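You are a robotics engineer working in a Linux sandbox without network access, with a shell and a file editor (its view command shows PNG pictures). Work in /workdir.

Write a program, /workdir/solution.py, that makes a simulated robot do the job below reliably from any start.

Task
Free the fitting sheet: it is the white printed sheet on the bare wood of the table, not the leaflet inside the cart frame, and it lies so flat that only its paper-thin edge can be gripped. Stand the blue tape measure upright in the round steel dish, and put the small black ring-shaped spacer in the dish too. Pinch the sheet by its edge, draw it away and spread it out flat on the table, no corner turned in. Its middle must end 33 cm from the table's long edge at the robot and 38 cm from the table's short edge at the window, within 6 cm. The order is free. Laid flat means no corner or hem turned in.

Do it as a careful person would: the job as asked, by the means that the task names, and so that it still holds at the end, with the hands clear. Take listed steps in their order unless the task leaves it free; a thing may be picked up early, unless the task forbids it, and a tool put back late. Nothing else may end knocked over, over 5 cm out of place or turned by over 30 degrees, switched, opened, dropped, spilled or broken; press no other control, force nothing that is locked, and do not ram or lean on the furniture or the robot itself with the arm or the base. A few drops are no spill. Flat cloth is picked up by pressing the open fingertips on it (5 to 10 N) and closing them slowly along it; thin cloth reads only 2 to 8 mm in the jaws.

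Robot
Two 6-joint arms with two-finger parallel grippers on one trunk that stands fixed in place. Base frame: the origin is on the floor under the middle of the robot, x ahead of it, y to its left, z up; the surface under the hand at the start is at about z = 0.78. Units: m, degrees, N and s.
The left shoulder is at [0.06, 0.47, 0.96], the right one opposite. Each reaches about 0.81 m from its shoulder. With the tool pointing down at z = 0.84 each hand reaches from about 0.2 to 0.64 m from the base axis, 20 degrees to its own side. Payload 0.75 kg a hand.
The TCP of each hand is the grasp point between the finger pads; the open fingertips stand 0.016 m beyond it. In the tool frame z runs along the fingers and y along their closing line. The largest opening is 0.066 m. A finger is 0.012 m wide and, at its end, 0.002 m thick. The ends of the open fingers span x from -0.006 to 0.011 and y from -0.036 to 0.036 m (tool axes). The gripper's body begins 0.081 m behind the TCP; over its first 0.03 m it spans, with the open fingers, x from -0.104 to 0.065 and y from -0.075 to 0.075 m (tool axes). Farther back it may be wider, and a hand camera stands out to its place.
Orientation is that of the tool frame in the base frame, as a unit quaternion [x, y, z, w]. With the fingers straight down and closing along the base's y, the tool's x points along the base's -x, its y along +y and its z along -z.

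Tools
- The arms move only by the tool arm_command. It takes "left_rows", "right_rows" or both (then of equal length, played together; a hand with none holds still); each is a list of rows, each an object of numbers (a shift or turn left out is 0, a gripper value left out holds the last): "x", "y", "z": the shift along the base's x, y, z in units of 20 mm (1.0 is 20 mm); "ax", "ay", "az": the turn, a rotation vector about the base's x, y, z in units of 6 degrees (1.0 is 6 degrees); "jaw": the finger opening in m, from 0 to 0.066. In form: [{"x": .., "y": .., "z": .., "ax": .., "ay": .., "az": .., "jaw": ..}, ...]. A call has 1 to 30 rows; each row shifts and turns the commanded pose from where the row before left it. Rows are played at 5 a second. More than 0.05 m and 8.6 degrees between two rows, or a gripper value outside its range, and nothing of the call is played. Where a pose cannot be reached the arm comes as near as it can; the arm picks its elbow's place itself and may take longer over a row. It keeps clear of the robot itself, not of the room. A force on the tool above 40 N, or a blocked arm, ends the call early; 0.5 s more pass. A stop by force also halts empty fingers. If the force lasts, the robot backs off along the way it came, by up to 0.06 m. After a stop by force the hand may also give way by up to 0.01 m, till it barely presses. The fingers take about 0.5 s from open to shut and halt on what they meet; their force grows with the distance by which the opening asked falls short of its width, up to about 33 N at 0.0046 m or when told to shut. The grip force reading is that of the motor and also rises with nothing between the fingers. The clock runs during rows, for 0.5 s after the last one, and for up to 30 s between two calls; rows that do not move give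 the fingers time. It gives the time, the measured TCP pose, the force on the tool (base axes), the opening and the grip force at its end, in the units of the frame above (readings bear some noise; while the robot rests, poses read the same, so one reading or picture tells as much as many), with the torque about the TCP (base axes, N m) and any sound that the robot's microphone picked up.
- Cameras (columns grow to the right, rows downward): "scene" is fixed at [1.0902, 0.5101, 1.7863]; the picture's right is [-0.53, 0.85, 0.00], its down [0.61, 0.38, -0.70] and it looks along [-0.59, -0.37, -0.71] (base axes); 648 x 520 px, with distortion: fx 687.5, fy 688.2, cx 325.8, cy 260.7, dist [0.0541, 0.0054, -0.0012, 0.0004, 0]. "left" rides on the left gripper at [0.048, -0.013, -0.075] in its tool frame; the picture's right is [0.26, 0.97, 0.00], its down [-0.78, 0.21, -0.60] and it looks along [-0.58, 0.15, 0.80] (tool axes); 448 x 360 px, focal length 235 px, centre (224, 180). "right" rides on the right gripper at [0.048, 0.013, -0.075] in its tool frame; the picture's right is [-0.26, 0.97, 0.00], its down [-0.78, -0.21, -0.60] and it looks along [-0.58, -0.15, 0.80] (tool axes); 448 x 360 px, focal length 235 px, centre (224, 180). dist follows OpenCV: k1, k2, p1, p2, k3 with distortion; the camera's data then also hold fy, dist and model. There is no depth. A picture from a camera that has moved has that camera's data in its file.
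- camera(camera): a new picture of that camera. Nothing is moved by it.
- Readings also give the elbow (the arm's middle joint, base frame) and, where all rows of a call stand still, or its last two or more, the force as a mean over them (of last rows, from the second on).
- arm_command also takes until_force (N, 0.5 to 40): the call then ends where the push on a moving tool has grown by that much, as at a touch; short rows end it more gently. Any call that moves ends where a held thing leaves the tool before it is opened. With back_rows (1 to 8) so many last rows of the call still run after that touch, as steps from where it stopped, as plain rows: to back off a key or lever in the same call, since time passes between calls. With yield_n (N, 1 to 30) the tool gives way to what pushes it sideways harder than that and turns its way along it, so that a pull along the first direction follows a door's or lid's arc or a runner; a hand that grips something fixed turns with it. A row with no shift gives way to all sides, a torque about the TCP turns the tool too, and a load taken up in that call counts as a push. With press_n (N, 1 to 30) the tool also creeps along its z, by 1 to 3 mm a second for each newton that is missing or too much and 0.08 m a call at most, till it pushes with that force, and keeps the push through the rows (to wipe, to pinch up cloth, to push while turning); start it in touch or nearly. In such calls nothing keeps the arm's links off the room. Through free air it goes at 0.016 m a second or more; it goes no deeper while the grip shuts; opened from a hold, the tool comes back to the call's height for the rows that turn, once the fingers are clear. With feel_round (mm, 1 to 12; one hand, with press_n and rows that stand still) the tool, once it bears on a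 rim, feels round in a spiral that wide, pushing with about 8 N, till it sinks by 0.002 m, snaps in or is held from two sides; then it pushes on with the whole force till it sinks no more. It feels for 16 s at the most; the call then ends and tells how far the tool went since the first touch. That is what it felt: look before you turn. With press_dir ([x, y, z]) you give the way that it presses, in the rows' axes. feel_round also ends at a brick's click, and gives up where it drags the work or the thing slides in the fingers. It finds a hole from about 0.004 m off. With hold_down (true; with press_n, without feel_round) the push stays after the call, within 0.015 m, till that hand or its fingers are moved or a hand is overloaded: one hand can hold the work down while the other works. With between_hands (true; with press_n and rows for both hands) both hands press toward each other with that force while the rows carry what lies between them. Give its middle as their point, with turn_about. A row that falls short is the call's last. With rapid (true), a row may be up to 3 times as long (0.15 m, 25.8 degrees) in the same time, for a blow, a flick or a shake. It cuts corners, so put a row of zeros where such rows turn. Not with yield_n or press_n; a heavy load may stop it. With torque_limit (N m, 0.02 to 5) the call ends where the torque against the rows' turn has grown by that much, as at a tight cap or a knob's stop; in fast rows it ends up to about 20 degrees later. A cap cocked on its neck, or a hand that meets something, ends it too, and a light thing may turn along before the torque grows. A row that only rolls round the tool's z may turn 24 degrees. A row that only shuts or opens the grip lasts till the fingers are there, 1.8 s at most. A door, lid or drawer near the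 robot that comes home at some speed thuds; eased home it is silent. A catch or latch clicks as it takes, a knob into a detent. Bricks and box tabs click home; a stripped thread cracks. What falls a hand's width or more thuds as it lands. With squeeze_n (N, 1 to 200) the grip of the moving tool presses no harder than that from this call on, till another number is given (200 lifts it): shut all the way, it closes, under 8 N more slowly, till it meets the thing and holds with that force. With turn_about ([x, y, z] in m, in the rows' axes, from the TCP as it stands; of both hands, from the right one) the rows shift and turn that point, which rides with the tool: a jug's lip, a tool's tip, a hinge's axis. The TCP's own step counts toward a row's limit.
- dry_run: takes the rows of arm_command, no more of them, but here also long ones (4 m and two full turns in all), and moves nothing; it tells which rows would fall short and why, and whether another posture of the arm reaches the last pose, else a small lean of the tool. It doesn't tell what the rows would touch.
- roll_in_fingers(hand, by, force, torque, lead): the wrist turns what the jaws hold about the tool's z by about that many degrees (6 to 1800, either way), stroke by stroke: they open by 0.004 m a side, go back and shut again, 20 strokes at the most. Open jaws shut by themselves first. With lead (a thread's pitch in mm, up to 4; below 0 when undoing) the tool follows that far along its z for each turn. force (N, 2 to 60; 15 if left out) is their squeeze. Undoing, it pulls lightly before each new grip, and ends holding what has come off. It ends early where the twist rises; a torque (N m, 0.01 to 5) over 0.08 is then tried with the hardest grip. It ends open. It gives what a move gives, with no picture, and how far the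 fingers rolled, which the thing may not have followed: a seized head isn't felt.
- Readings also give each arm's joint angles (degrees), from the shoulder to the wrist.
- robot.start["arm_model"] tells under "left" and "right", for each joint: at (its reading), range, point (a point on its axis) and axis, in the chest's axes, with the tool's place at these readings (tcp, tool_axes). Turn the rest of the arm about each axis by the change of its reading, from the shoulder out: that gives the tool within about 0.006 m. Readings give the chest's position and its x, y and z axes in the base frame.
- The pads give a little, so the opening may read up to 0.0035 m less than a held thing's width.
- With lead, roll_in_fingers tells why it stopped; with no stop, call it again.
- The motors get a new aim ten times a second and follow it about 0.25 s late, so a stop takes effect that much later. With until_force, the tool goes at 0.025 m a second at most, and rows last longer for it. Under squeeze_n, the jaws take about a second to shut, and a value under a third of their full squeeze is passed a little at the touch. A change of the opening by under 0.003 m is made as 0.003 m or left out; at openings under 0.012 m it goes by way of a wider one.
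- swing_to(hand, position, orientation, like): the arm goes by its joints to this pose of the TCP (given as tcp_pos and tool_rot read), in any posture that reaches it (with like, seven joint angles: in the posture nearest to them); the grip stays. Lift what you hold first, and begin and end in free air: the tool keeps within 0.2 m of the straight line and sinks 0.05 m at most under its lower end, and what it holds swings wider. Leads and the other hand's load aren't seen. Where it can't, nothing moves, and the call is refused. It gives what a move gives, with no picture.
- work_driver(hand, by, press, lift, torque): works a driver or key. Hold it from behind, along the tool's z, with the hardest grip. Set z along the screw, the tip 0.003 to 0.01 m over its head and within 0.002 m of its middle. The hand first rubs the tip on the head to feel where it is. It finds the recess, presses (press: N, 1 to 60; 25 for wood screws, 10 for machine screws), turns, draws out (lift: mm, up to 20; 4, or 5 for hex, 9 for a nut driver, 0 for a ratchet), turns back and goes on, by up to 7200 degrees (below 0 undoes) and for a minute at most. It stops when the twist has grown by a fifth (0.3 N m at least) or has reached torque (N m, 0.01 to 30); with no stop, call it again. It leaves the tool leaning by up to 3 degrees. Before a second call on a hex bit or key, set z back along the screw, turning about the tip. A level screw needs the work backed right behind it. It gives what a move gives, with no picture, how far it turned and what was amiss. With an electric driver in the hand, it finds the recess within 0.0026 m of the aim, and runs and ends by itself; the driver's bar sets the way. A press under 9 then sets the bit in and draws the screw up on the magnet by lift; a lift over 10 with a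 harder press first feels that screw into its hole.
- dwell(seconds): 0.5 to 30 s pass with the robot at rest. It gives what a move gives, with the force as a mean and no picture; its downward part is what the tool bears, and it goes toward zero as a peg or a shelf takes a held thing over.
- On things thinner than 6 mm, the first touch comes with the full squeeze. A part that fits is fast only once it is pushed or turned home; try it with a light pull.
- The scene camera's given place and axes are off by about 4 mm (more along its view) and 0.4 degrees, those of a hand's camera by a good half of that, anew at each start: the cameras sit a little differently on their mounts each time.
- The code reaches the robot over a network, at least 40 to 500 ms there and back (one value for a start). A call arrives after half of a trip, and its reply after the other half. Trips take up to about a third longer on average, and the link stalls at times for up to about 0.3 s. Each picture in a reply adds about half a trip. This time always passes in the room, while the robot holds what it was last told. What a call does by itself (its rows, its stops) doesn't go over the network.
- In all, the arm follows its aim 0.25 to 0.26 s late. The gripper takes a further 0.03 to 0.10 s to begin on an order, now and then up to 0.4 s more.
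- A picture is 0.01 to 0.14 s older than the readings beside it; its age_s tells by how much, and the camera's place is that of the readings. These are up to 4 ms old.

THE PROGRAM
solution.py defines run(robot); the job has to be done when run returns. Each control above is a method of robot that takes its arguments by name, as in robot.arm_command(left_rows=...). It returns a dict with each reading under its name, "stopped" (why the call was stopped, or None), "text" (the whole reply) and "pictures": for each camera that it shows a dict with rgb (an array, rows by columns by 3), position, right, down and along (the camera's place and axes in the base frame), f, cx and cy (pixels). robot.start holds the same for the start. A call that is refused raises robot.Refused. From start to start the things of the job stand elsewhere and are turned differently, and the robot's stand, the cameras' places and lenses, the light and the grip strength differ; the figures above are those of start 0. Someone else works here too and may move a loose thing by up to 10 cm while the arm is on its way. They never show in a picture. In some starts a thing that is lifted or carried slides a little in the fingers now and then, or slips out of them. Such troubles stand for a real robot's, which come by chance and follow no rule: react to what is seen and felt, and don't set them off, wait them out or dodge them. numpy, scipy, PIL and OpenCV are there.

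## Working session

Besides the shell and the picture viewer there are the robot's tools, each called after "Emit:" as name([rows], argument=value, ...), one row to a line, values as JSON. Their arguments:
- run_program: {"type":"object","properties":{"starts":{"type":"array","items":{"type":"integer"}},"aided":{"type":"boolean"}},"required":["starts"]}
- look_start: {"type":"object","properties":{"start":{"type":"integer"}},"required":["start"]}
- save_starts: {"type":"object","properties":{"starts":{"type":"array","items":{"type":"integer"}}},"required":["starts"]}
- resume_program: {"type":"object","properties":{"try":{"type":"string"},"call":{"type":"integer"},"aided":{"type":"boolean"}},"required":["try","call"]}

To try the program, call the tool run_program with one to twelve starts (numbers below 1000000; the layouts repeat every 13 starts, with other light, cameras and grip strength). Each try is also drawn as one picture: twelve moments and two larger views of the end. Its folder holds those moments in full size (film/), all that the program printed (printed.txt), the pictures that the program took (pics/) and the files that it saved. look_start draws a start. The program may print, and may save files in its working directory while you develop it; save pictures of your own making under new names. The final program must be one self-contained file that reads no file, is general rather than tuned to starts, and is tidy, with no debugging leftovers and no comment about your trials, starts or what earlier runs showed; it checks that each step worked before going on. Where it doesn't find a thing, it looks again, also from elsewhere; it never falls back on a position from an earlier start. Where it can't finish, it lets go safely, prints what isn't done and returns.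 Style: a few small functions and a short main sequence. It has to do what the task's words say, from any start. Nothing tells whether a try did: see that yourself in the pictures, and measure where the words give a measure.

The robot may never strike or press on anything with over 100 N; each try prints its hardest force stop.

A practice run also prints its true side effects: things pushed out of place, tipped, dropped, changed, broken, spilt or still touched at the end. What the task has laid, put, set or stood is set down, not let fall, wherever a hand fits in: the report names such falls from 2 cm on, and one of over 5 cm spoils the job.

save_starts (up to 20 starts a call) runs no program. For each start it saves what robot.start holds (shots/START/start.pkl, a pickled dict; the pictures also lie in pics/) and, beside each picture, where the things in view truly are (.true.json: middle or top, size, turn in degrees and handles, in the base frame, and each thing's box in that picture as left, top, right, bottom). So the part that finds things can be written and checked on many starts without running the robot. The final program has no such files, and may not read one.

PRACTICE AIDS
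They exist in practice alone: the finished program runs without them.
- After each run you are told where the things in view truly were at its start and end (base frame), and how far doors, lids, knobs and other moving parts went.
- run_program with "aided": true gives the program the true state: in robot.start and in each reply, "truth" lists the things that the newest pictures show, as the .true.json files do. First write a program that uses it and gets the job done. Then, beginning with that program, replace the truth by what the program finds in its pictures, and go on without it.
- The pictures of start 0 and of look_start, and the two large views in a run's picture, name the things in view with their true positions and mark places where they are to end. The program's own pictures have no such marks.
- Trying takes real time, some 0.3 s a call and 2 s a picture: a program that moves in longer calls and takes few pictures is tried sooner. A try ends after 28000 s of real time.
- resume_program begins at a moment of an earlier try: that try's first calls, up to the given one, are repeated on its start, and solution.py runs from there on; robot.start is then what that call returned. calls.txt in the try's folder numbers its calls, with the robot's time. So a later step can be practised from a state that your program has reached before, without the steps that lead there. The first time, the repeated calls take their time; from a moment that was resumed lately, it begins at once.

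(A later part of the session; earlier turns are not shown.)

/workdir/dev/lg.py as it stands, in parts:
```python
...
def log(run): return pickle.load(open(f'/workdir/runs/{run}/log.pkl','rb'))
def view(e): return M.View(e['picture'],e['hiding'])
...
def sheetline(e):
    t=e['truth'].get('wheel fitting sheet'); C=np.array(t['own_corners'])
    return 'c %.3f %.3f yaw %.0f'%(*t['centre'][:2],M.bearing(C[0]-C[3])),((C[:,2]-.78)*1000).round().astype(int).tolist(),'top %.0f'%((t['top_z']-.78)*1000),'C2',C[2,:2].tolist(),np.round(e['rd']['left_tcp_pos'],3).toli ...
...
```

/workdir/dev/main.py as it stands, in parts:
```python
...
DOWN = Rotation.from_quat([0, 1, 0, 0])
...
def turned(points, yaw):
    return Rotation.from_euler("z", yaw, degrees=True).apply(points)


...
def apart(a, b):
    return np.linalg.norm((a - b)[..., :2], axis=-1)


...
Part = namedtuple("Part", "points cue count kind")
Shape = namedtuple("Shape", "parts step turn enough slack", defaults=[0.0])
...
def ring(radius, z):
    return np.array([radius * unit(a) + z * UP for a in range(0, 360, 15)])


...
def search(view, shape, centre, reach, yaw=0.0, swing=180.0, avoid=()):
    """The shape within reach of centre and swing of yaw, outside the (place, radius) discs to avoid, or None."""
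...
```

```bash
cd /workdir && grep -n -B6 -A24 'STOP' runs/082_start114/events.txt | cut -c1-200; python3 - <<'E'
import sys; sys.path.insert(0,'/workdir/dev')
from lg import *
L=log('082_start114'); st=[e for e in L['events'] if e[2]=='STOP'][0][0]
for c in L['calls'][st-10:st+26]:
    t=c['truth']['tape measure']; print(c['n'],c['k'],c['by'][1:4],np.round(c['rd']['right_tcp_pos'],3).tolist(),c['rd']['right_grip_width'],t['centre'],t['tilt'],t.get('turn',t.get('yaw')),round(c['rd']['time'],1))
E
```

```text
85-161 220 <hover True [0.276, 0.029, 0.892] 0.0654
86-161 220 >grasp right tape measure
87-164 224 see 45 tape measure@close [0.287, 0.07, 0.788] 60 0.74 
88-166 226 see 46 tape measure@close [0.289, 0.073, 0.782] 60 0.76 
89-168 230 <grasp True [0.288, 0.074, 0.824] 0.0318
90-168 230 >put_in_dish tape measure
91:173 238 STOP stopped in row 5 (right hand): the held thing left the tool; the commanded pose is now the measured one [0.3915, -0.0855, 0.9144] [2.6, 2.0, 1.2] [-0.11, 0.27, 0.02]
92-173 238 <put_in_dish False
93-176 243 >reseat_tape
94-176 243 >seen_in_dish tape measure
95-181 250 see 47 DISH_CLOSE [0.382, -0.087, 0.78] 0 0.73 
96-181 250 see 47 tape measure@dish [0.423, -0.079] 83 0.76 
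97-181 250 <seen_in_dish True
98-184 256 >grasp right tape measure
99-187 258 see 48 tape measure@close [0.426, -0.092, 0.787] 81 0.65 NO
100-190 261 see 49 tape measure@close [0.413, -0.096, 0.798] 97 0.65 NO
101-193 266 <grasp False [0.421, -0.074, 0.852] 0.0
102-196 271 <reseat_tape True
103-196 271 >seen_in_dish tape measure
104-202 279 see 50 DISH_CLOSE [0.383, -0.087, 0.78] 0 0.75 
105-202 279 see 50 tape measure@dish [0.406, -0.083] 100 0.72 
106-202 279 <seen_in_dish True
107-202 279 <stow None
108-202 279 >seen_in_dish spacer
109-204 281 see 51 DISH_CLOSE [0.382, -0.087, 0.78] 0 0.75 
110-204 281 see 51 spacer@dish [0.345, -0.093] 0 0.9 
111-204 281 <seen_in_dish True
112-204 281 >seen_in_dish tape measure
113-206 283 see 52 DISH_CLOSE [0.383, -0.087, 0.78] 0 0.76 
114-206 283 see 52 tape measure@dish [0.405, -0.083] 100 0.73 
115-206 283 <seen_in_dish True
164 camera ['grasp', 'g', 'stow'] [0.28, 0.053, 0.877] 0.0654 [0.296, 0.072, 0.814] 1 -121.0 223.7
165 arm_command ['glide', 'move', 'grasp'] [0.283, 0.06, 0.851] 0.0654 [0.296, 0.072, 0.814] 1 -121.0 225.7
166 camera ['grasp', 'g', 'stow'] [0.283, 0.06, 0.851] 0.0654 [0.296, 0.072, 0.814] 1 -121.0 225.7
167 arm_command ['glide', 'move', 'grasp'] [0.287, 0.071, 0.824] 0.0654 [0.296, 0.072, 0.814] 1 -121.0 227.7
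168 arm_command ['jaw', 'grasp', 'g'] [0.288, 0.074, 0.824] 0.0318 [0.297, 0.073, 0.814] 1 -121.0 229.7
169 arm_command ['glide', 'move', 'carry'] [0.286, 0.07, 0.872] 0.0318 [0.294, 0.069, 0.861] 3 -121.0 231.5
170 arm_command ['glide', 'move', 'carry'] [0.288, 0.076, 0.906] 0.0318 [0.297, 0.075, 0.895] 1 -121.0 232.7
171 arm_command ['glide', 'move', 'carry'] [0.342, -0.002, 0.917] 0.0318 [0.347, -0.001, 0.906] 2 -105.0 234.5
172 arm_command ['glide', 'move', 'carry'] [0.342, -0.008, 0.908] 0.0318 [0.347, -0.008, 0.897] 1 -105.0 235.6
173 arm_command ['glide', 'move', 'carry'] [0.392, -0.086, 0.914] 0.0 [0.404, -0.078, 0.818] 90 -112.0 237.9
174 arm_command ['jaw', 'release', 'stow'] [0.392, -0.086, 0.914] 0.0536 [0.404, -0.078, 0.818] 90 -112.0 239.5
175 arm_command ['glide', 'move', 'release'] [0.391, -0.106, 0.955] 0.0536 [0.404, -0.078, 0.818] 90 -112.0 241.3
176 arm_command ['glide', 'move', 'release'] [0.393, -0.107, 0.971] 0.0536 [0.404, -0.078, 0.818] 90 -112.0 242.6
177 arm_command ['jaw', 'seen_in_dish', 'g'] [0.393, -0.107, 0.972] 0.0656 [0.404, -0.078, 0.818] 90 -112.0 243.8
178 arm_command ['glide', 'move', 'cross'] [0.356, -0.096, 0.954] 0.0656 [0.404, -0.078, 0.818] 90 -112.0 247.4
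179 arm_command ['glide', 'move', 'travel'] [0.356, -0.092, 0.94] 0.0656 [0.404, -0.078, 0.818] 90 -112.0 248.4
180 arm_command ['glide', 'move', 'travel'] [0.354, -0.093, 0.934] 0.0656 [0.404, -0.078, 0.818] 90 -112.0 249.5
181 camera ['seen_in_dish', 'g', 'reseat_tape'] [0.354, -0.093, 0.934] 0.0656 [0.404, -0.078, 0.818] 90 -112.0 249.5
182 arm_command ['glide', 'move', 'cross'] [0.418, -0.11, 0.92] 0.0656 [0.404, -0.078, 0.818] 90 -112.0 253.7
183 arm_command ['glide', 'move', 'travel'] [0.421, -0.107, 0.918] 0.0656 [0.404, -0.078, 0.818] 90 -112.0 254.7
184 arm_command ['glide', 'move', 'travel'] [0.42, -0.109, 0.913] 0.0656 [0.404, -0.078, 0.818] 90 -112.0 255.7
185 arm_command ['glide', 'move', 'grasp'] [0.42, -0.099, 0.903] 0.0656 [0.404, -0.078, 0.818] 90 -112.0 257.2
186 arm_command ['glide', 'move', 'grasp'] [0.419, -0.099, 0.893] 0.0656 [0.404, -0.078, 0.818] 90 -112.0 258.2
187 camera ['grasp', 'g', 'reseat_tape'] [0.419, -0.099, 0.893] 0.0656 [0.404, -0.078, 0.818] 90 -112.0 258.2
188 arm_command ['glide', 'move', 'grasp'] [0.42, -0.093, 0.862] 0.0656 [0.404, -0.078, 0.818] 90 -112.0 260.1
189 arm_command ['glide', 'move', 'grasp'] [0.42, -0.09, 0.863] 0.0656 [0.404, -0.078, 0.818] 90 -112.0 261.2
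190 camera ['grasp', 'g', 'reseat_tape'] [0.42, -0.09, 0.863] 0.0656 [0.404, -0.078, 0.818] 90 -112.0 261.2
191 arm_command ['glide', 'move', 'grasp'] [0.423, -0.084, 0.85] 0.0659 [0.404, -0.078, 0.818] 90 -112.0 263.1
192 arm_command ['glide', 'move', 'grasp'] [0.425, -0.081, 0.851] 0.0659 [0.404, -0.077, 0.818] 90 -112.0 264.2
193 arm_command ['jaw', 'grasp', 'g'] [0.421, -0.074, 0.852] 0.0 [0.412, -0.076, 0.821] 102 -110.0 265.8
194 arm_command ['jaw', 'release', 'reseat_tape'] [0.421, -0.074, 0.852] 0.0539 [0.399, -0.079, 0.818] 90 -111.0 268.3
195 arm_command ['glide', 'move', 'release'] [0.418, -0.099, 0.878] 0.0539 [0.397, -0.088, 0.818] 90 -111.0 270.1
196 arm_command ['glide', 'move', 'release'] [0.417, -0.098, 0.901] 0.0539 [0.397, -0.088, 0.818] 90 -111.0 271.3
197 arm_command ['jaw', 'seen_in_dish', 'g'] [0.418, -0.097, 0.905] 0.0659 [0.397, -0.088, 0.818] 90 -111.0 272.7
198 arm_command ['glide', 'move', 'rise'] [0.417, -0.097, 0.926] 0.0659 [0.397, -0.088, 0.818] 90 -111.0 273.8
199 arm_command ['glide', 'move', 'cross'] [0.358, -0.095, 0.958] 0.0659 [0.397, -0.088, 0.818] 90 -111.0 277.2
```

```bash
cd /workdir && sed -n '/>bring_to_edge/,$p' runs/082_start2006/events.txt | grep -v '^[0-9]* [0-9]* >' | cut -c1-130 | head -80
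```

```text
157 196 see 42 SHEET [0.414, 0.185] 4 0.86 
160 201 see 43 SHEET_CORNER [0.296, 0.277] 1 0.87 
160 201 see 43 TABLE_CORNER [0.292, 0.527] -3 0.84 
160 201 <survey True
169 218 <slide_sheet None [0.322, 0.193, 0.838] 0.0
172 221 see 44 SHEET [0.362, 0.191] 4 0.89 
176 227 see 45 SHEET_CORNER [0.24, 0.283] 2 0.89 
176 227 see 45 TABLE_CORNER [0.287, 0.524] -2 0.84 
176 227 <survey True
176 227 <bring_to_edge True
181 234 see 46 SHEET_CORNER [0.253, 0.334] 9 0.9 
187 239 see 47 SHEET_CORNER [0.248, 0.341] 7 0.93 
190 241 see 48 SHEET_CORNER [0.238, 0.34] 9 0.88 
194 246 <scoop_corner True [0.256, 0.319, 0.793] 0.0597
196 248 <pinch_corner False [0.255, 0.32, 0.801] 0.045
202 259 see 51 SHEET [0.375, 0.173] 7 0.88 
203 259 see 52 SHEET [0.375, 0.173] 7 0.88 
206 265 see 53 SHEET_CORNER [0.246, 0.256] 4 0.89 
206 265 see 53 TABLE_CORNER [0.286, 0.522] -2 0.84 
206 265 <survey True
206 265 <bring_to_edge True
211 271 see 54 SHEET_CORNER [0.259, 0.31] 12 0.92 
214 273 see 55 SHEET_CORNER [0.254, 0.314] 12 0.88 
216 275 see 56 SHEET_CORNER [0.246, 0.317] 10 0.85 
219 278 <scoop_corner True [0.266, 0.294, 0.793] 0.0599
235 295 <pinch_corner False [0.295, 0.315, 0.832] 0.0
240 305 see 69 SHEET [0.386, 0.171] 1 0.87 
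241 305 see 70 SHEET [0.386, 0.171] 1 0.87 
244 310 see 71 SHEET_CORNER [0.273, 0.267] 0 0.88 
244 310 see 71 TABLE_CORNER [0.289, 0.525] -2 0.84 
244 310 <survey True
253 326 <slide_sheet None [0.332, 0.236, 0.839] 0.0
256 329 see 72 SHEET [0.363, 0.193] 4 0.89 
260 335 see 73 SHEET_CORNER [0.242, 0.286] 2 0.9 
260 335 see 73 TABLE_CORNER [0.287, 0.524] -2 0.84 
260 335 <survey True
260 335 <bring_to_edge True
265 342 see 74 SHEET_CORNER [0.255, 0.336] 9 0.91 
269 345 see 75 SHEET_CORNER [0.25, 0.342] 8 0.87 
272 348 see 76 SHEET_CORNER [0.243, 0.343] 6 0.85 
275 351 <scoop_corner True [0.264, 0.318, 0.794] 0.0597
291 368 <pinch_corner False [0.294, 0.337, 0.833] 0.0
296 378 see 89 SHEET [0.369, 0.189] 3 0.88 
297 378 see 90 SHEET [0.369, 0.188] 3 0.88 
301 384 see 91 SHEET_CORNER [0.251, 0.284] 0 0.9 
301 384 see 91 TABLE_CORNER [0.288, 0.525] -2 0.84 
301 384 <survey True
301 384 <bring_to_edge True
306 390 see 92 SHEET_CORNER [0.265, 0.335] 7 0.91 
312 395 see 93 SHEET_CORNER [0.26, 0.34] 6 0.92 
317 400 see 94 SHEET_CORNER [0.253, 0.343] 6 0.9 
319 402 <scoop_corner True [0.27, 0.324, 0.794] 0.0599
329 412 <pinch_corner True [0.274, 0.328, 0.832] 0.0015
330 412 see 103 SHEET [0.367, 0.195] 5 0.79 
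333 414 see 104 SHEET [0.383, 0.184] 0 0.77 
335 416 see 105 SHEET [0.43, 0.179] -4 0.67 
337 418 see 106 SHEET [0.496, 0.193] 6 0.69 
339 420 see 107 SHEET [0.535, 0.203] 4 0.71 
340 422 <draw_sheet None
346 434 see 108 SHEET [0.582, 0.192] 3 0.87 
347 434 see 109 SHEET_CORNER [0.467, 0.33] 2 0.73 
348 434 see 110 SHEET_CORNER [0.481, 0.047] 92 0.92 
349 434 see 111 SHEET_CORNER [0.697, 0.057] 183 0.92 
350 434 see 112 SHEET_CORNER [0.683, 0.338] 272 0.84 
350 434 <lies_flat True
```

```bash
cd /workdir && cat > dev/t34.py <<'E'
import sys,os; sys.path.insert(0,'/workdir/dev')
from lg import *
seeds={}
for r in sys.argv[1:]:
    if not os.path.exists(f'/workdir/runs/{r}/log.pkl'): continue
    L=log(r)
    if 'calls' not in L or len(L['calls'])<100: continue
    C=[c for c in L['calls'] if c['k']=='arm_command']; seed=r.split('start')[1]; seeds.setdefault(seed,0); out=[]
    for i,c in enumerate(C):
        if c['by'][1:3]!=['jaw','grasp']: continue
        side='left' if 'left_rows' in c['rows'] else 'right'; w=c['rd'][side+'_grip_width']
        if w<.015: continue
        nm='tape measure' if w>.027 else 'wheel spacer'
        if not c['truth'][nm]: continue
        rel=lambda c:(c['truth'][nm]['centre'][2]-c['rd'][side+'_tcp_pos'][2])*1000
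        j=i+1; prev=rel(c); ev=[]
        while j<len(C) and any(b in('carry','set_down','press') for b in C[j]['by']):
            e=C[j]; d=rel(e)-prev; prev=rel(e); dt='%.0f-%.0fs'%(C[j-1]['rd']['time']-c['rd']['time'],e['rd']['time']-c['rd']['time'])
            if e['rd'][side+'_grip_width']<.012: ev.append('OUT@%s h%.0f tilt%s'%(dt,(e['rd'][side+'_tcp_pos'][2]-c['rd'][side+'_tcp_pos'][2])*1000,e['truth'][nm]['tilt'])); break
            if d<-4 and 'press' not in e['by']: ev.append('%.0f@%s t%s'%(d,dt,e['truth'][nm]['tilt']))
            j+=1
        out.append('%s%s(%.0fs)%s'%(side[0],nm[0],C[min(j,len(C)-1)]['rd']['time']-c['rd']['time'],ev or '')); seeds[seed]+=len(ev)
    if any('@' in o for o in out): print(r,*out)
print(len(seeds),{k:v for k,v in seeds.items() if v})
E
python3 dev/t34.py $(ls runs | grep -E '^0(6|7|8)') 2>&1 | cut -c1-330
```

```text
062_start11 rw(21s) lt(18s)['-5@8-10s t11', '-5@10-12s t12'] rt(18s)
062_start4 lw(15s) rw(19s) lt(18s) rt(21s)['-4@2-3s t3']
069_start111 lw(13s) lw(14s) lt(3s)['OUT@1-3s h45 tilt1'] lt(19s) rt(2s)['OUT@0-2s h58 tilt90']
069_start114 lw(17s) rw(21s) lt(14s)['-21@0-1s t1'] rt(24s)['-7@8-10s t4']
071_start111 lw(16s) rw(4s) rw(16s) lt(7s)['OUT@5-7s h44 tilt1'] lt(17s)['-16@0-1s t1'] rt(3s)['OUT@2-3s h87 tilt1'] rt(19s)
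071_start113 lw(15s) rw(20s) lt(7s)['-22@0-1s t1', 'OUT@5-7s h42 tilt0'] lt(20s) rt(19s)
071_start114 lw(17s) rw(23s) lt(5s)['OUT@2-5s h43 tilt1'] lt(16s)['-5@2-5s t5', '-5@6-8s t9', '-8@8-10s t16'] rt(3s)['-50@0-2s t2', 'OUT@2-3s h56 tilt1'] rt(23s)
071_start116 lt(17s) rt(3s)['-51@0-1s t1', 'OUT@1-3s h55 tilt1'] rt(4s)['-76@1-2s t4'] rt(15s) lw(12s) rw(8s)
073_start1003 lt(13s)['-5@2-4s t2', '-6@6-8s t7'] rt(16s) lw(10s) rw(14s)
073_start1005 lw(13s) rw(17s) lt(20s)['-28@2-5s t3'] rt(16s)
077_start1008 lw(14s) rw(13s)['-7@0-1s t3'] lt(19s)['-4@5-8s t10'] rt(14s)['-5@5-7s t2']
077_start1011 lw(17s) rw(14s) lt(14s)['-5@4-6s t6', '-9@6-9s t13'] rt(18s)['-6@5-6s t2']
077_start1012 rw(17s) lt(14s)['-6@7-9s t8'] rt(14s)
081_start2000 rw(14s) lt(17s)['-4@4-6s t5', '-6@7-9s t8'] rt(3s)['OUT@2-3s h89 tilt0'] rt(14s)['-31@0-2s t1']
082_start114 lw(15s) rw(16s) lt(16s)['-6@5-7s t6', '-6@7-10s t9'] rt(8s)['OUT@6-8s h90 tilt90']
082_start2004 lt(14s)['-4@2-5s t2', '-6@6-8s t8'] rt(16s) lw(15s) rw(14s)
29 {'11': 2, '4': 1, '111': 5, '113': 2, '114': 11, '116': 3, '1003': 2, '1005': 1, '1008': 3, '1011': 3, '1012': 1, '2000': 4, '2004': 2}
```

```bash
cd /workdir && python3 - <<'E'
import sys; sys.path.insert(0,'/workdir/dev')
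from lg import *
L=log('082_start114')
for c in L['calls'][26:44]+L['calls'][171:174]:
    t=c['truth']['wheel spacer']; print(c['n'],c['k'][:3],c['by'][1:3],np.round(c['rd']['left_tcp_pos'],3).tolist(),c['rd']['left_grip_width'],t['centre'],t['tilt'],round(c['rd']['time'],1))
for r in ('071_start114','069_start114'):
    L=log(r); print(r,[L['calls'][8]['truth'][k]['centre'] for k in ('tape measure','wheel spacer')])
E
sed -n 10,24p runs/082_start114/events.txt; python3 dev/lg.py 082_start114:12,13,14,47,48,50
```

```text
27 arm ['glide', 'move'] [0.491, 0.077, 0.9] 0.0659 [0.513, 0.054, 0.791] 0 39.1
28 arm ['glide', 'move'] [0.494, 0.074, 0.928] 0.0659 [0.513, 0.054, 0.791] 0 40.3
29 arm ['glide', 'move'] [0.482, 0.087, 0.871] 0.0659 [0.513, 0.054, 0.791] 0 41.8
30 arm ['glide', 'move'] [0.483, 0.089, 0.87] 0.0659 [0.513, 0.054, 0.791] 0 42.8
31 arm ['glide', 'move'] [0.482, 0.09, 0.87] 0.0659 [0.513, 0.054, 0.791] 0 43.8
32 arm ['glide', 'move'] [0.482, 0.091, 0.866] 0.0659 [0.513, 0.054, 0.791] 0 44.8
33 cam ['hover', 'g'] [0.482, 0.091, 0.866] 0.0659 [0.513, 0.054, 0.791] 0 44.8
34 arm ['glide', 'move'] [0.499, 0.076, 0.842] 0.0659 [0.513, 0.054, 0.791] 0 47.0
35 cam ['grasp', 'g'] [0.499, 0.076, 0.842] 0.0659 [0.513, 0.054, 0.791] 0 47.0
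36 arm ['glide', 'move'] [0.501, 0.074, 0.828] 0.0659 [0.513, 0.054, 0.791] 0 48.7
37 cam ['grasp', 'g'] [0.501, 0.074, 0.828] 0.0659 [0.513, 0.054, 0.791] 0 48.7
38 arm ['glide', 'move'] [0.505, 0.069, 0.813] 0.0659 [0.513, 0.054, 0.791] 0 50.5
39 arm ['jaw', 'grasp'] [0.506, 0.069, 0.814] 0.0 [0.516, 0.044, 0.791] 1 52.1
40 arm ['jaw', 'release'] [0.508, 0.068, 0.814] 0.045 [0.516, 0.044, 0.791] 1 53.7
41 arm ['glide', 'move'] [0.493, 0.082, 0.849] 0.045 [0.516, 0.044, 0.791] 1 55.5
42 arm ['glide', 'move'] [0.494, 0.082, 0.871] 0.045 [0.516, 0.044, 0.791] 1 56.8
43 arm ['glide', 'move'] [0.493, 0.083, 0.924] 0.045 [0.516, 0.044, 0.791] 1 58.0
44 arm ['glide', 'move'] [0.167, 0.183, 1.076] 0.045 [0.516, 0.044, 0.791] 1 60.8
172 arm ['glide', 'move'] [0.164, 0.186, 1.065] 0.0536 [0.353, -0.09, 0.813] 0 235.6
173 arm ['glide', 'move'] [0.164, 0.186, 1.065] 0.0536 [0.338, -0.099, 0.813] 0 237.9
174 arm ['jaw', 'release'] [0.164, 0.186, 1.065] 0.0536 [0.338, -0.099, 0.813] 0 239.5
071_start114 [[0.307, 0.281, 0.814], [0.513, 0.054, 0.791]]
069_start114 [[0.307, 0.281, 0.814], [0.513, 0.054, 0.791]]
16 22 <drift_at_dish [-0.002, 0.011, 0.0]
18 27 see 7 DISH [0.379, -0.095] 0 0.57 
19 27 see 8 SHEET [0.387, 0.149] 2 0.51 NO
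20 27 see 9 tape measure [0.321, 0.263] 89 0.59 
21 27 see 10 spacer [0.514, 0.051] 0 0.84 
21 27 >hover left spacer
26 37 see 11 spacer@close [0.506, 0.068, 0.787] 0 0.79 
33 45 see 12 spacer@close [0.509, 0.066, 0.782] 0 0.79 
33 45 <hover True [0.482, 0.091, 0.866] 0.0659
33 45 >grasp left spacer
35 47 see 13 spacer@close [0.508, 0.069, 0.786] 0 0.8 
37 49 see 14 spacer@close [0.509, 0.069, 0.786] 0 0.8 
39 52 <grasp False [0.506, 0.069, 0.814] 0.0
45 61 see 15 DISH [0.38, -0.093] 0 0.6 
46 61 see 16 SHEET [0.384, 0.118] 7 0.47 NO
```

View /workdir/view/a.png

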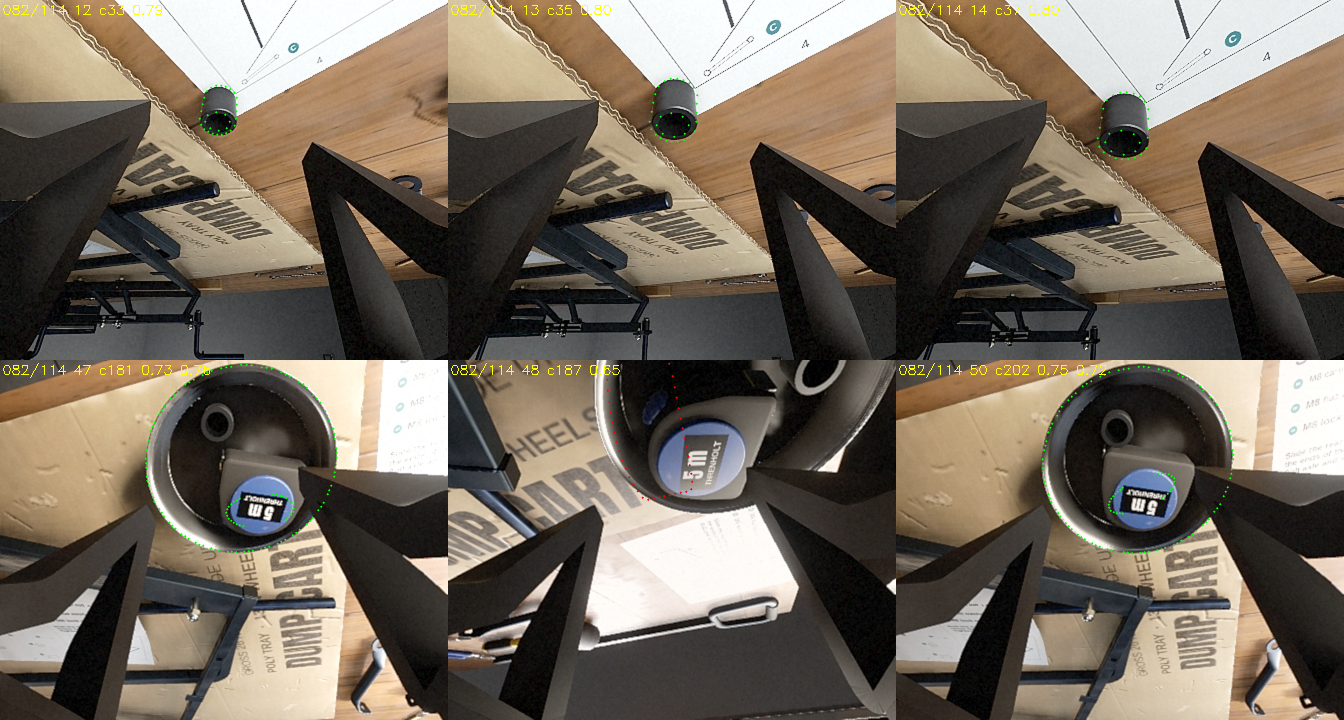

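```bash
cd /workdir && python3 dev/lg.py 082_start2006:48,49,56,57,58,60,63,68,76,77,80,88,94,95,97,102; python3 - <<'E'
import sys; sys.path.insert(0,'/workdir/dev')
from lg import *
L=log('082_start2006')
for i in (46,47,48,49,54,55,56,57,58,59,60,63,74,75,76,77,78,80,92,93,94,95,96,97): print(i,*sheetline(L['views'][i]))
L=log('081_start114'); p=None
for c in L['calls']:
    t=c['truth']['wheel spacer']
    if t and (p is None or M.apart(np.array(t['centre']),p)>.02): p=np.array(t['centre']); print(c['n'],c['by'][1:4],p,c['rd']['left_tcp_pos'])
E
```

```text
46 c 0.363 0.191 yaw 4 [0, 0, -1, 0] top 0 C2 [0.245, 0.325] [0.254, 0.322, 0.839] 0.0597
47 c 0.363 0.191 yaw 4 [0, 0, -1, 0] top 0 C2 [0.245, 0.325] [0.258, 0.333, 0.82] 0.0597
48 c 0.363 0.191 yaw 5 [0, 0, -16, 0] top 3 C2 [0.249, 0.323] [0.262, 0.33, 0.794] 0.0597
49 c 0.368 0.182 yaw 7 [0, 0, 1, 0] top 1 C2 [0.243, 0.309] [0.255, 0.32, 0.801] 0.045
54 c 0.376 0.173 yaw 7 [0, 0, 0, 0] top 0 C2 [0.252, 0.3] [0.262, 0.3, 0.841] 0.0599
55 c 0.376 0.173 yaw 7 [0, 0, 0, 0] top 0 C2 [0.252, 0.3] [0.269, 0.304, 0.823] 0.0599
56 c 0.377 0.173 yaw 7 [0, 0, -19, 0] top 4 C2 [0.26, 0.299] [0.269, 0.302, 0.794] 0.0599
57 c 0.382 0.170 yaw 5 [0, 0, 0, 0] top 0 C2 [0.261, 0.302] [0.265, 0.296, 0.798] 0.0452
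58 c 0.382 0.170 yaw 5 [0, 0, 0, 0] top 0 C2 [0.261, 0.302] [0.265, 0.296, 0.798] 0.0452
59 c 0.383 0.170 yaw 4 [0, 0, 1, 0] top 1 C2 [0.265, 0.304] [0.269, 0.298, 0.8] 0.0452
60 c 0.383 0.170 yaw 4 [0, 0, 1, 0] top 1 C2 [0.265, 0.304] [0.269, 0.298, 0.8] 0.0452
63 c 0.388 0.170 yaw 1 [0, 0, 0, 0] top 0 C2 [0.277, 0.31] [0.279, 0.305, 0.816] 0.0279
74 c 0.364 0.193 yaw 4 [0, 0, -1, 0] top 0 C2 [0.246, 0.327] [0.258, 0.325, 0.841] 0.0597
75 c 0.364 0.193 yaw 4 [0, 0, -1, 0] top 0 C2 [0.246, 0.327] [0.265, 0.328, 0.821] 0.0597
76 c 0.364 0.193 yaw 5 [0, 0, -20, 0] top 5 C2 [0.254, 0.324] [0.265, 0.326, 0.793] 0.0597
77 c 0.366 0.189 yaw 6 [0, 0, -10, 0] top 2 C2 [0.247, 0.32] [0.262, 0.319, 0.799] 0.0448
78 c 0.366 0.189 yaw 6 [0, 0, -10, 0] top 2 C2 [0.247, 0.32] [0.262, 0.319, 0.799] 0.0448
80 c 0.368 0.189 yaw 5 [0, 0, -10, 0] top 2 C2 [0.251, 0.322] [0.268, 0.322, 0.801] 0.0448
92 c 0.370 0.189 yaw 3 [0, 0, 0, 0] top 0 C2 [0.256, 0.325] [0.264, 0.323, 0.84] 0.0599
93 c 0.370 0.189 yaw 3 [0, 0, 0, 0] top 0 C2 [0.256, 0.325] [0.27, 0.334, 0.821] 0.0599
94 c 0.370 0.189 yaw 3 [0, 0, 0, 0] top 0 C2 [0.256, 0.325] [0.272, 0.331, 0.794] 0.0599
95 c 0.371 0.188 yaw 3 [0, 0, 10, 0] top 10 C2 [0.256, 0.323] [0.267, 0.322, 0.8] 0.0448
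96 c 0.371 0.188 yaw 3 [0, 0, 10, 0] top 10 C2 [0.256, 0.323] [0.267, 0.322, 0.8] 0.0448
97 c 0.371 0.188 yaw 3 [0, 0, 10, 0] top 10 C2 [0.256, 0.323] [0.272, 0.326, 0.801] 0.0448
1 ['glide', 'move', 'cross'] [0.513 0.054 0.791] [0.353, 0.2246, 1.0434]
39 ['jaw', 'grasp', 'g'] [0.571 0.047 0.791] [0.5074, 0.0704, 0.8132]
88 ['glide', 'move', 'carry'] [0.49  0.05  0.832] [0.4925, 0.0753, 0.851]
91 ['glide', 'move', 'carry'] [0.397 0.06  0.808] [0.4018, 0.0854, 0.8273]
93 ['glide', 'move', 'carry'] [0.311 0.064 0.823] [0.3178, 0.0899, 0.8439]
121 ['glide', 'move', 'carry'] [ 0.333 -0.008  0.871] [0.163, 0.184, 1.0642]
123 ['glide', 'move', 'carry'] [ 0.353 -0.087  0.861] [0.163, 0.1841, 1.0643]
```

View /workdir/view/a.png

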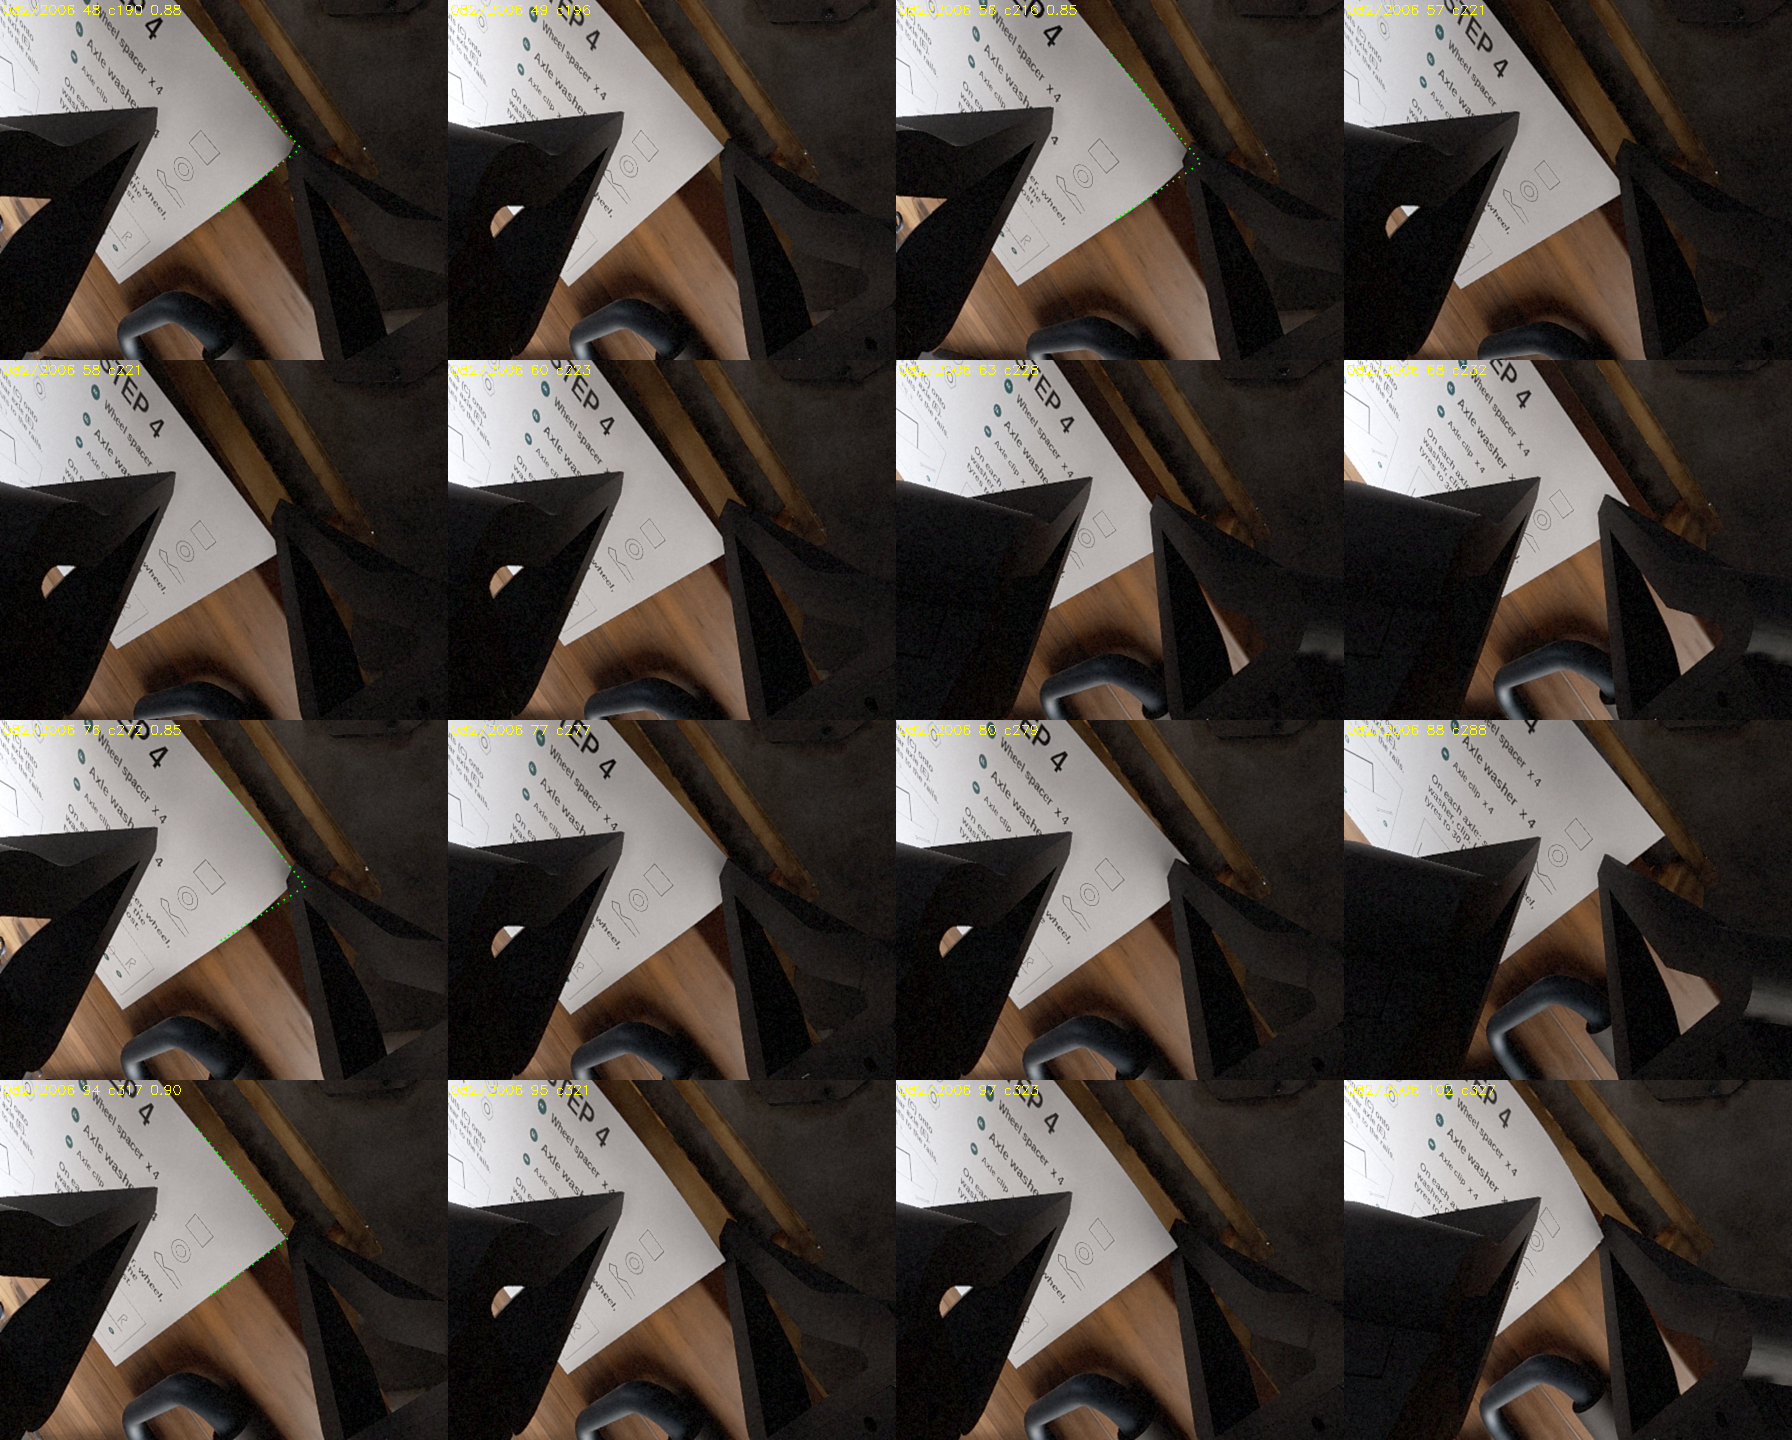

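```bash
cd /workdir && cat > dev/t35.py <<'E'
import sys,os; sys.path.insert(0,'/workdir/dev')
from lg import *
for r in sys.argv[1:]:
    if not os.path.exists(f'/workdir/runs/{r}/log.pkl'): continue
    L=log(r); out=[]
    ev=[e for e in L['events'] if e[2] in('>scoop_corner','<scoop_corner','<pinch_corner')]
    for i,e in enumerate(ev):
        if e[2]!='>scoop_corner': continue
        end=ev[i+1]; V=[(k,v) for k,v in enumerate(L['views']) if e[0]<v['call']<=end[0]]
        res='s-' if not end[3] else 'OK' if ev[i+2][3] else 'p-'
        P=[m[0] for k,n,m,*_ in L['finds'] if k in [k for k,v in V]]
        z=[round((np.array(v['truth']['wheel fitting sheet']['own_corners'])[2,2]-.78)*1000) for k,v in V]
        c=[c for c in L['calls'] if c['n']==end[0]][0]; q=M.Rotation.from_quat(c['rd']['left_tool_rot']); h=(q*M.DOWN.inv()).as_euler('ZYX',degrees=True)[0]
        zz=round((np.array(c['truth']['wheel fitting sheet']['own_corners'])[2,2]-.78)*1000)
        out.append('%s h%.0f z%s>%d d%s'%(res,h,z[-1:],zz,[(M.turned(b-a,-h)[:2]*1000).round().astype(int).tolist() for a,b in zip(P,P[1:])]))
    if out: print(r[:3],r[9:],' | '.join(out))
E
python3 dev/t35.py $(ls runs | grep -E '^0(7[1-7]|8)')
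```

```text
071 110 p- h26 z[-1]>1 d[[-3, 1], [0, -1]] | p- h27 z[-1]>2 d[[-3, 1], [-1, -1]] | p- h21 z[-1]>-1 d[[-2, 1], [-1, -1]]
071 111 p- h32 z[-1]>2 d[[-5, 4], [-6, 0]] | p- h33 z[-1]>0 d[[-4, 3], [-5, 1]] | p- h33 z[-1]>-1 d[[-5, 3], [-6, 2]] | p- h33 z[-1]>2 d[[-4, 5], [-7, 1]] | p- h32 z[-1]>2 d[[-4, 4], [-7, 0]] | p- h33 z[-1]>-1 d[[-4, 4], [-6, 1]] | p- h33 z[-1]>1 d[[-5, 4], [-6, 1]] | p- h33 z[-1]>0 d[[-4, 4], [-6, 1]] | p- h33 z[-1]>0 d[[-3, 4], [-6, 1]] | p- h33 z[-1]>-1 d[[-4, 5], [-7, 1]] | p- h32 z[0]>0 d[[-5, 3], [-6, 1]] | p- h32 z[0]>0 d[[-5, 5], [-6, 1]] | p- h32 z[0]>1 d[[-4, 4], [-8, 1]]
071 113 p- h28 z[-1]>-1 d[[-2, 0], [-1, -2]] | p- h31 z[-1]>-1 d[[-2, 0], [-1, -1]] | p- h31 z[-1]>-1 d[[-2, 0], [-2, -1]] | p- h36 z[0]>0 d[[-3, -1], [-1, -1]]
071 114 p- h28 z[-1]>-1 d[[3, 3], [4, 3]] | p- h30 z[-1]>-1 d[[5, 1], [4, 3]] | p- h31 z[-1]>-1 d[[6, 3], [5, 2]] | p- h30 z[-1]>-1 d[[4, 3], [4, 3]] | p- h31 z[-1]>-1 d[[5, 3], [3, 2]] | p- h33 z[-1]>-1 d[[5, 2], [4, 2]] | p- h28 z[-1]>-1 d[[3, 3], [4, 3]] | p- h32 z[-1]>-1 d[[5, 3], [3, 2]] | p- h29 z[-1]>-1 d[[5, 4], [3, 1]] | p- h34 z[-1]>-1 d[[7, 2], [3, 1]]
071 116 p- h24 z[-1]>2 d[[-3, 1], [-1, 0]] | p- h23 z[-1]>0 d[[-3, 2], [-3, 0]] | p- h22 z[-1]>2 d[[-2, 2], [-3, -1]] | p- h20 z[-1]>2 d[[-2, 2], [-3, 0]] | p- h21 z[-1]>4 d[[-2, 1], [-3, -1]]
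072 104 OK h28 z[-1]>-1 d[[-3, 3], [-3, 1]]
072 110 OK h29 z[-1]>0 d[[-3, 0], [-1, -1]]
072 111 s- h32 z[-1]>-1 d[[-5, 3], [-6, 2]] | OK h32 z[0]>1 d[[-5, 4], [-5, 1]]
072 113 p- h26 z[-1]>-1 d[[-2, -1], [-2, -1]] | p- h31 z[-1]>-1 d[[-2, -1], [-2, 0]] | OK h32 z[0]>0 d[[-2, -1], [0, -1]]
072 116 OK h25 z[-1]>1 d[[-3, 1], [-3, 0]]
073 1002 OK h31 z[-1]>0 d[[-1, 3], [-2, 1]]
073 1003 OK h31 z[-1]>0 d[[6, -3], [7, -1]]
073 1004 OK h28 z[-1]>0 d[[0, -1], [-1, 0]]
073 1005 OK h28 z[0]>1 d[[-3, 7], [-4, 4]]
073 1006 OK h23 z[-1]>0 d[[2, -4], [2, -2]]
077 1007 OK h26 z[-1]>1 d[[-2, 0], [-1, -1]]
077 1008 OK h32 z[-1]>4 d[[-4, 5], [-7, 0]]
077 1009 OK h31 z[-1]>4 d[[2, -1], [1, -1]]
077 1010 OK h27 z[-1]>-1 d[[-1, 0], [-1, -1]]
077 1011 OK h31 z[-1]>-1 d[[3, 3], [0, 1]]
077 1012 OK h32 z[-1]>-1 d[[10, -6], [9, -1]]
077 1013 OK h32 z[-1]>1 d[[-2, 1], [-3, -1]]
081 1001 OK h28 z[-1]>1 d[[-3, 4], [-5, 1]]
081 111 s- h33 z[-1]>-1 d[[-4, 4], [-4, 1]] | OK h33 z[-1]>3 d[[-6, 3], [-4, 2]]
081 116 OK h24 z[-1]>2 d[[-2, 1], [-2, 0]]
081 2000 OK h32 z[-1]>-1 d[[10, -6], [10, -1]]
081 2001 OK h31 z[-1]>-1 d[[0, 3], [-3, 0]]
082 114 OK h29 z[-1]>-1 d[[4, 2], [4, 3]]
082 2002 OK h32 z[-1]>1 d[[-2, 4], [-6, 0]]
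082 2003 OK h32 z[-1]>0 d[[-1, 2], [-3, 0]]
082 2004 OK h29 z[-1]>-1 d[[4, 0], [6, 0]]
082 2005 OK h28 z[-1]>-1 d[[0, 0], [0, -1]]
082 2006 p- h32 z[-16]>-1 d[[-1, 8], [-9, 5]] | p- h35 z[-19]>-16 d[[-2, 6], [-5, 7]] | p- h32 z[-20]>-21 d[[-1, 8], [-5, 5]] | OK h31 z[0]>0 d[[-1, 7], [-5, 6]]
```

```bash
cd /workdir && cat > dev/t36.py <<'E'
import sys,os; sys.path.insert(0,'/workdir/dev')
from lg import *
LY=M.Shape([M.Part(M.ring(0.0278,0.032),M.BLUE,28,'solid')],0.004,360,0)
out=[]
for r in sys.argv[1:]:
    L=log(r)
    for i,(k,n,m,c) in enumerate(L['finds']):
        if n!='tape measure@dish': continue
        e=L['views'][k]; t=e['truth']['tape measure']
        if M.apart(np.array(t['centre']),c)>.07: continue
        d=L['finds'][i-1][2][0]; ly=M.search(view(e),LY,d+[0,0,.022],.04)
        out.append((t['tilt']>30,round(m[2],2),round(ly.score,2)))
print(sorted(o[1:] for o in out if o[0])); print(sorted((o[1:] for o in out if not o[0]),key=lambda o:o[0]-o[1])[:14], len(out), max(o[2] for o in out if not o[0]))
E
python3 dev/t36.py $(ls runs | grep -E '^0(7[237]|8[12])') | sed 's/np.float64//g'
```

```text
[((0.72), (0.92)), ((0.73), (0.92)), ((0.76), (0.92))]
[((0.67), (0.58)), ((0.69), (0.57)), ((0.72), (0.59)), ((0.88), (0.69)), ((0.91), (0.71)), ((0.91), (0.69)), ((0.84), (0.61)), ((0.72), (0.48)), ((0.89), (0.63)), ((0.92), (0.65)), ((0.92), (0.65)), ((0.9), (0.62)), ((0.91), (0.63)), ((0.89), (0.61))] 59 0.71
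```

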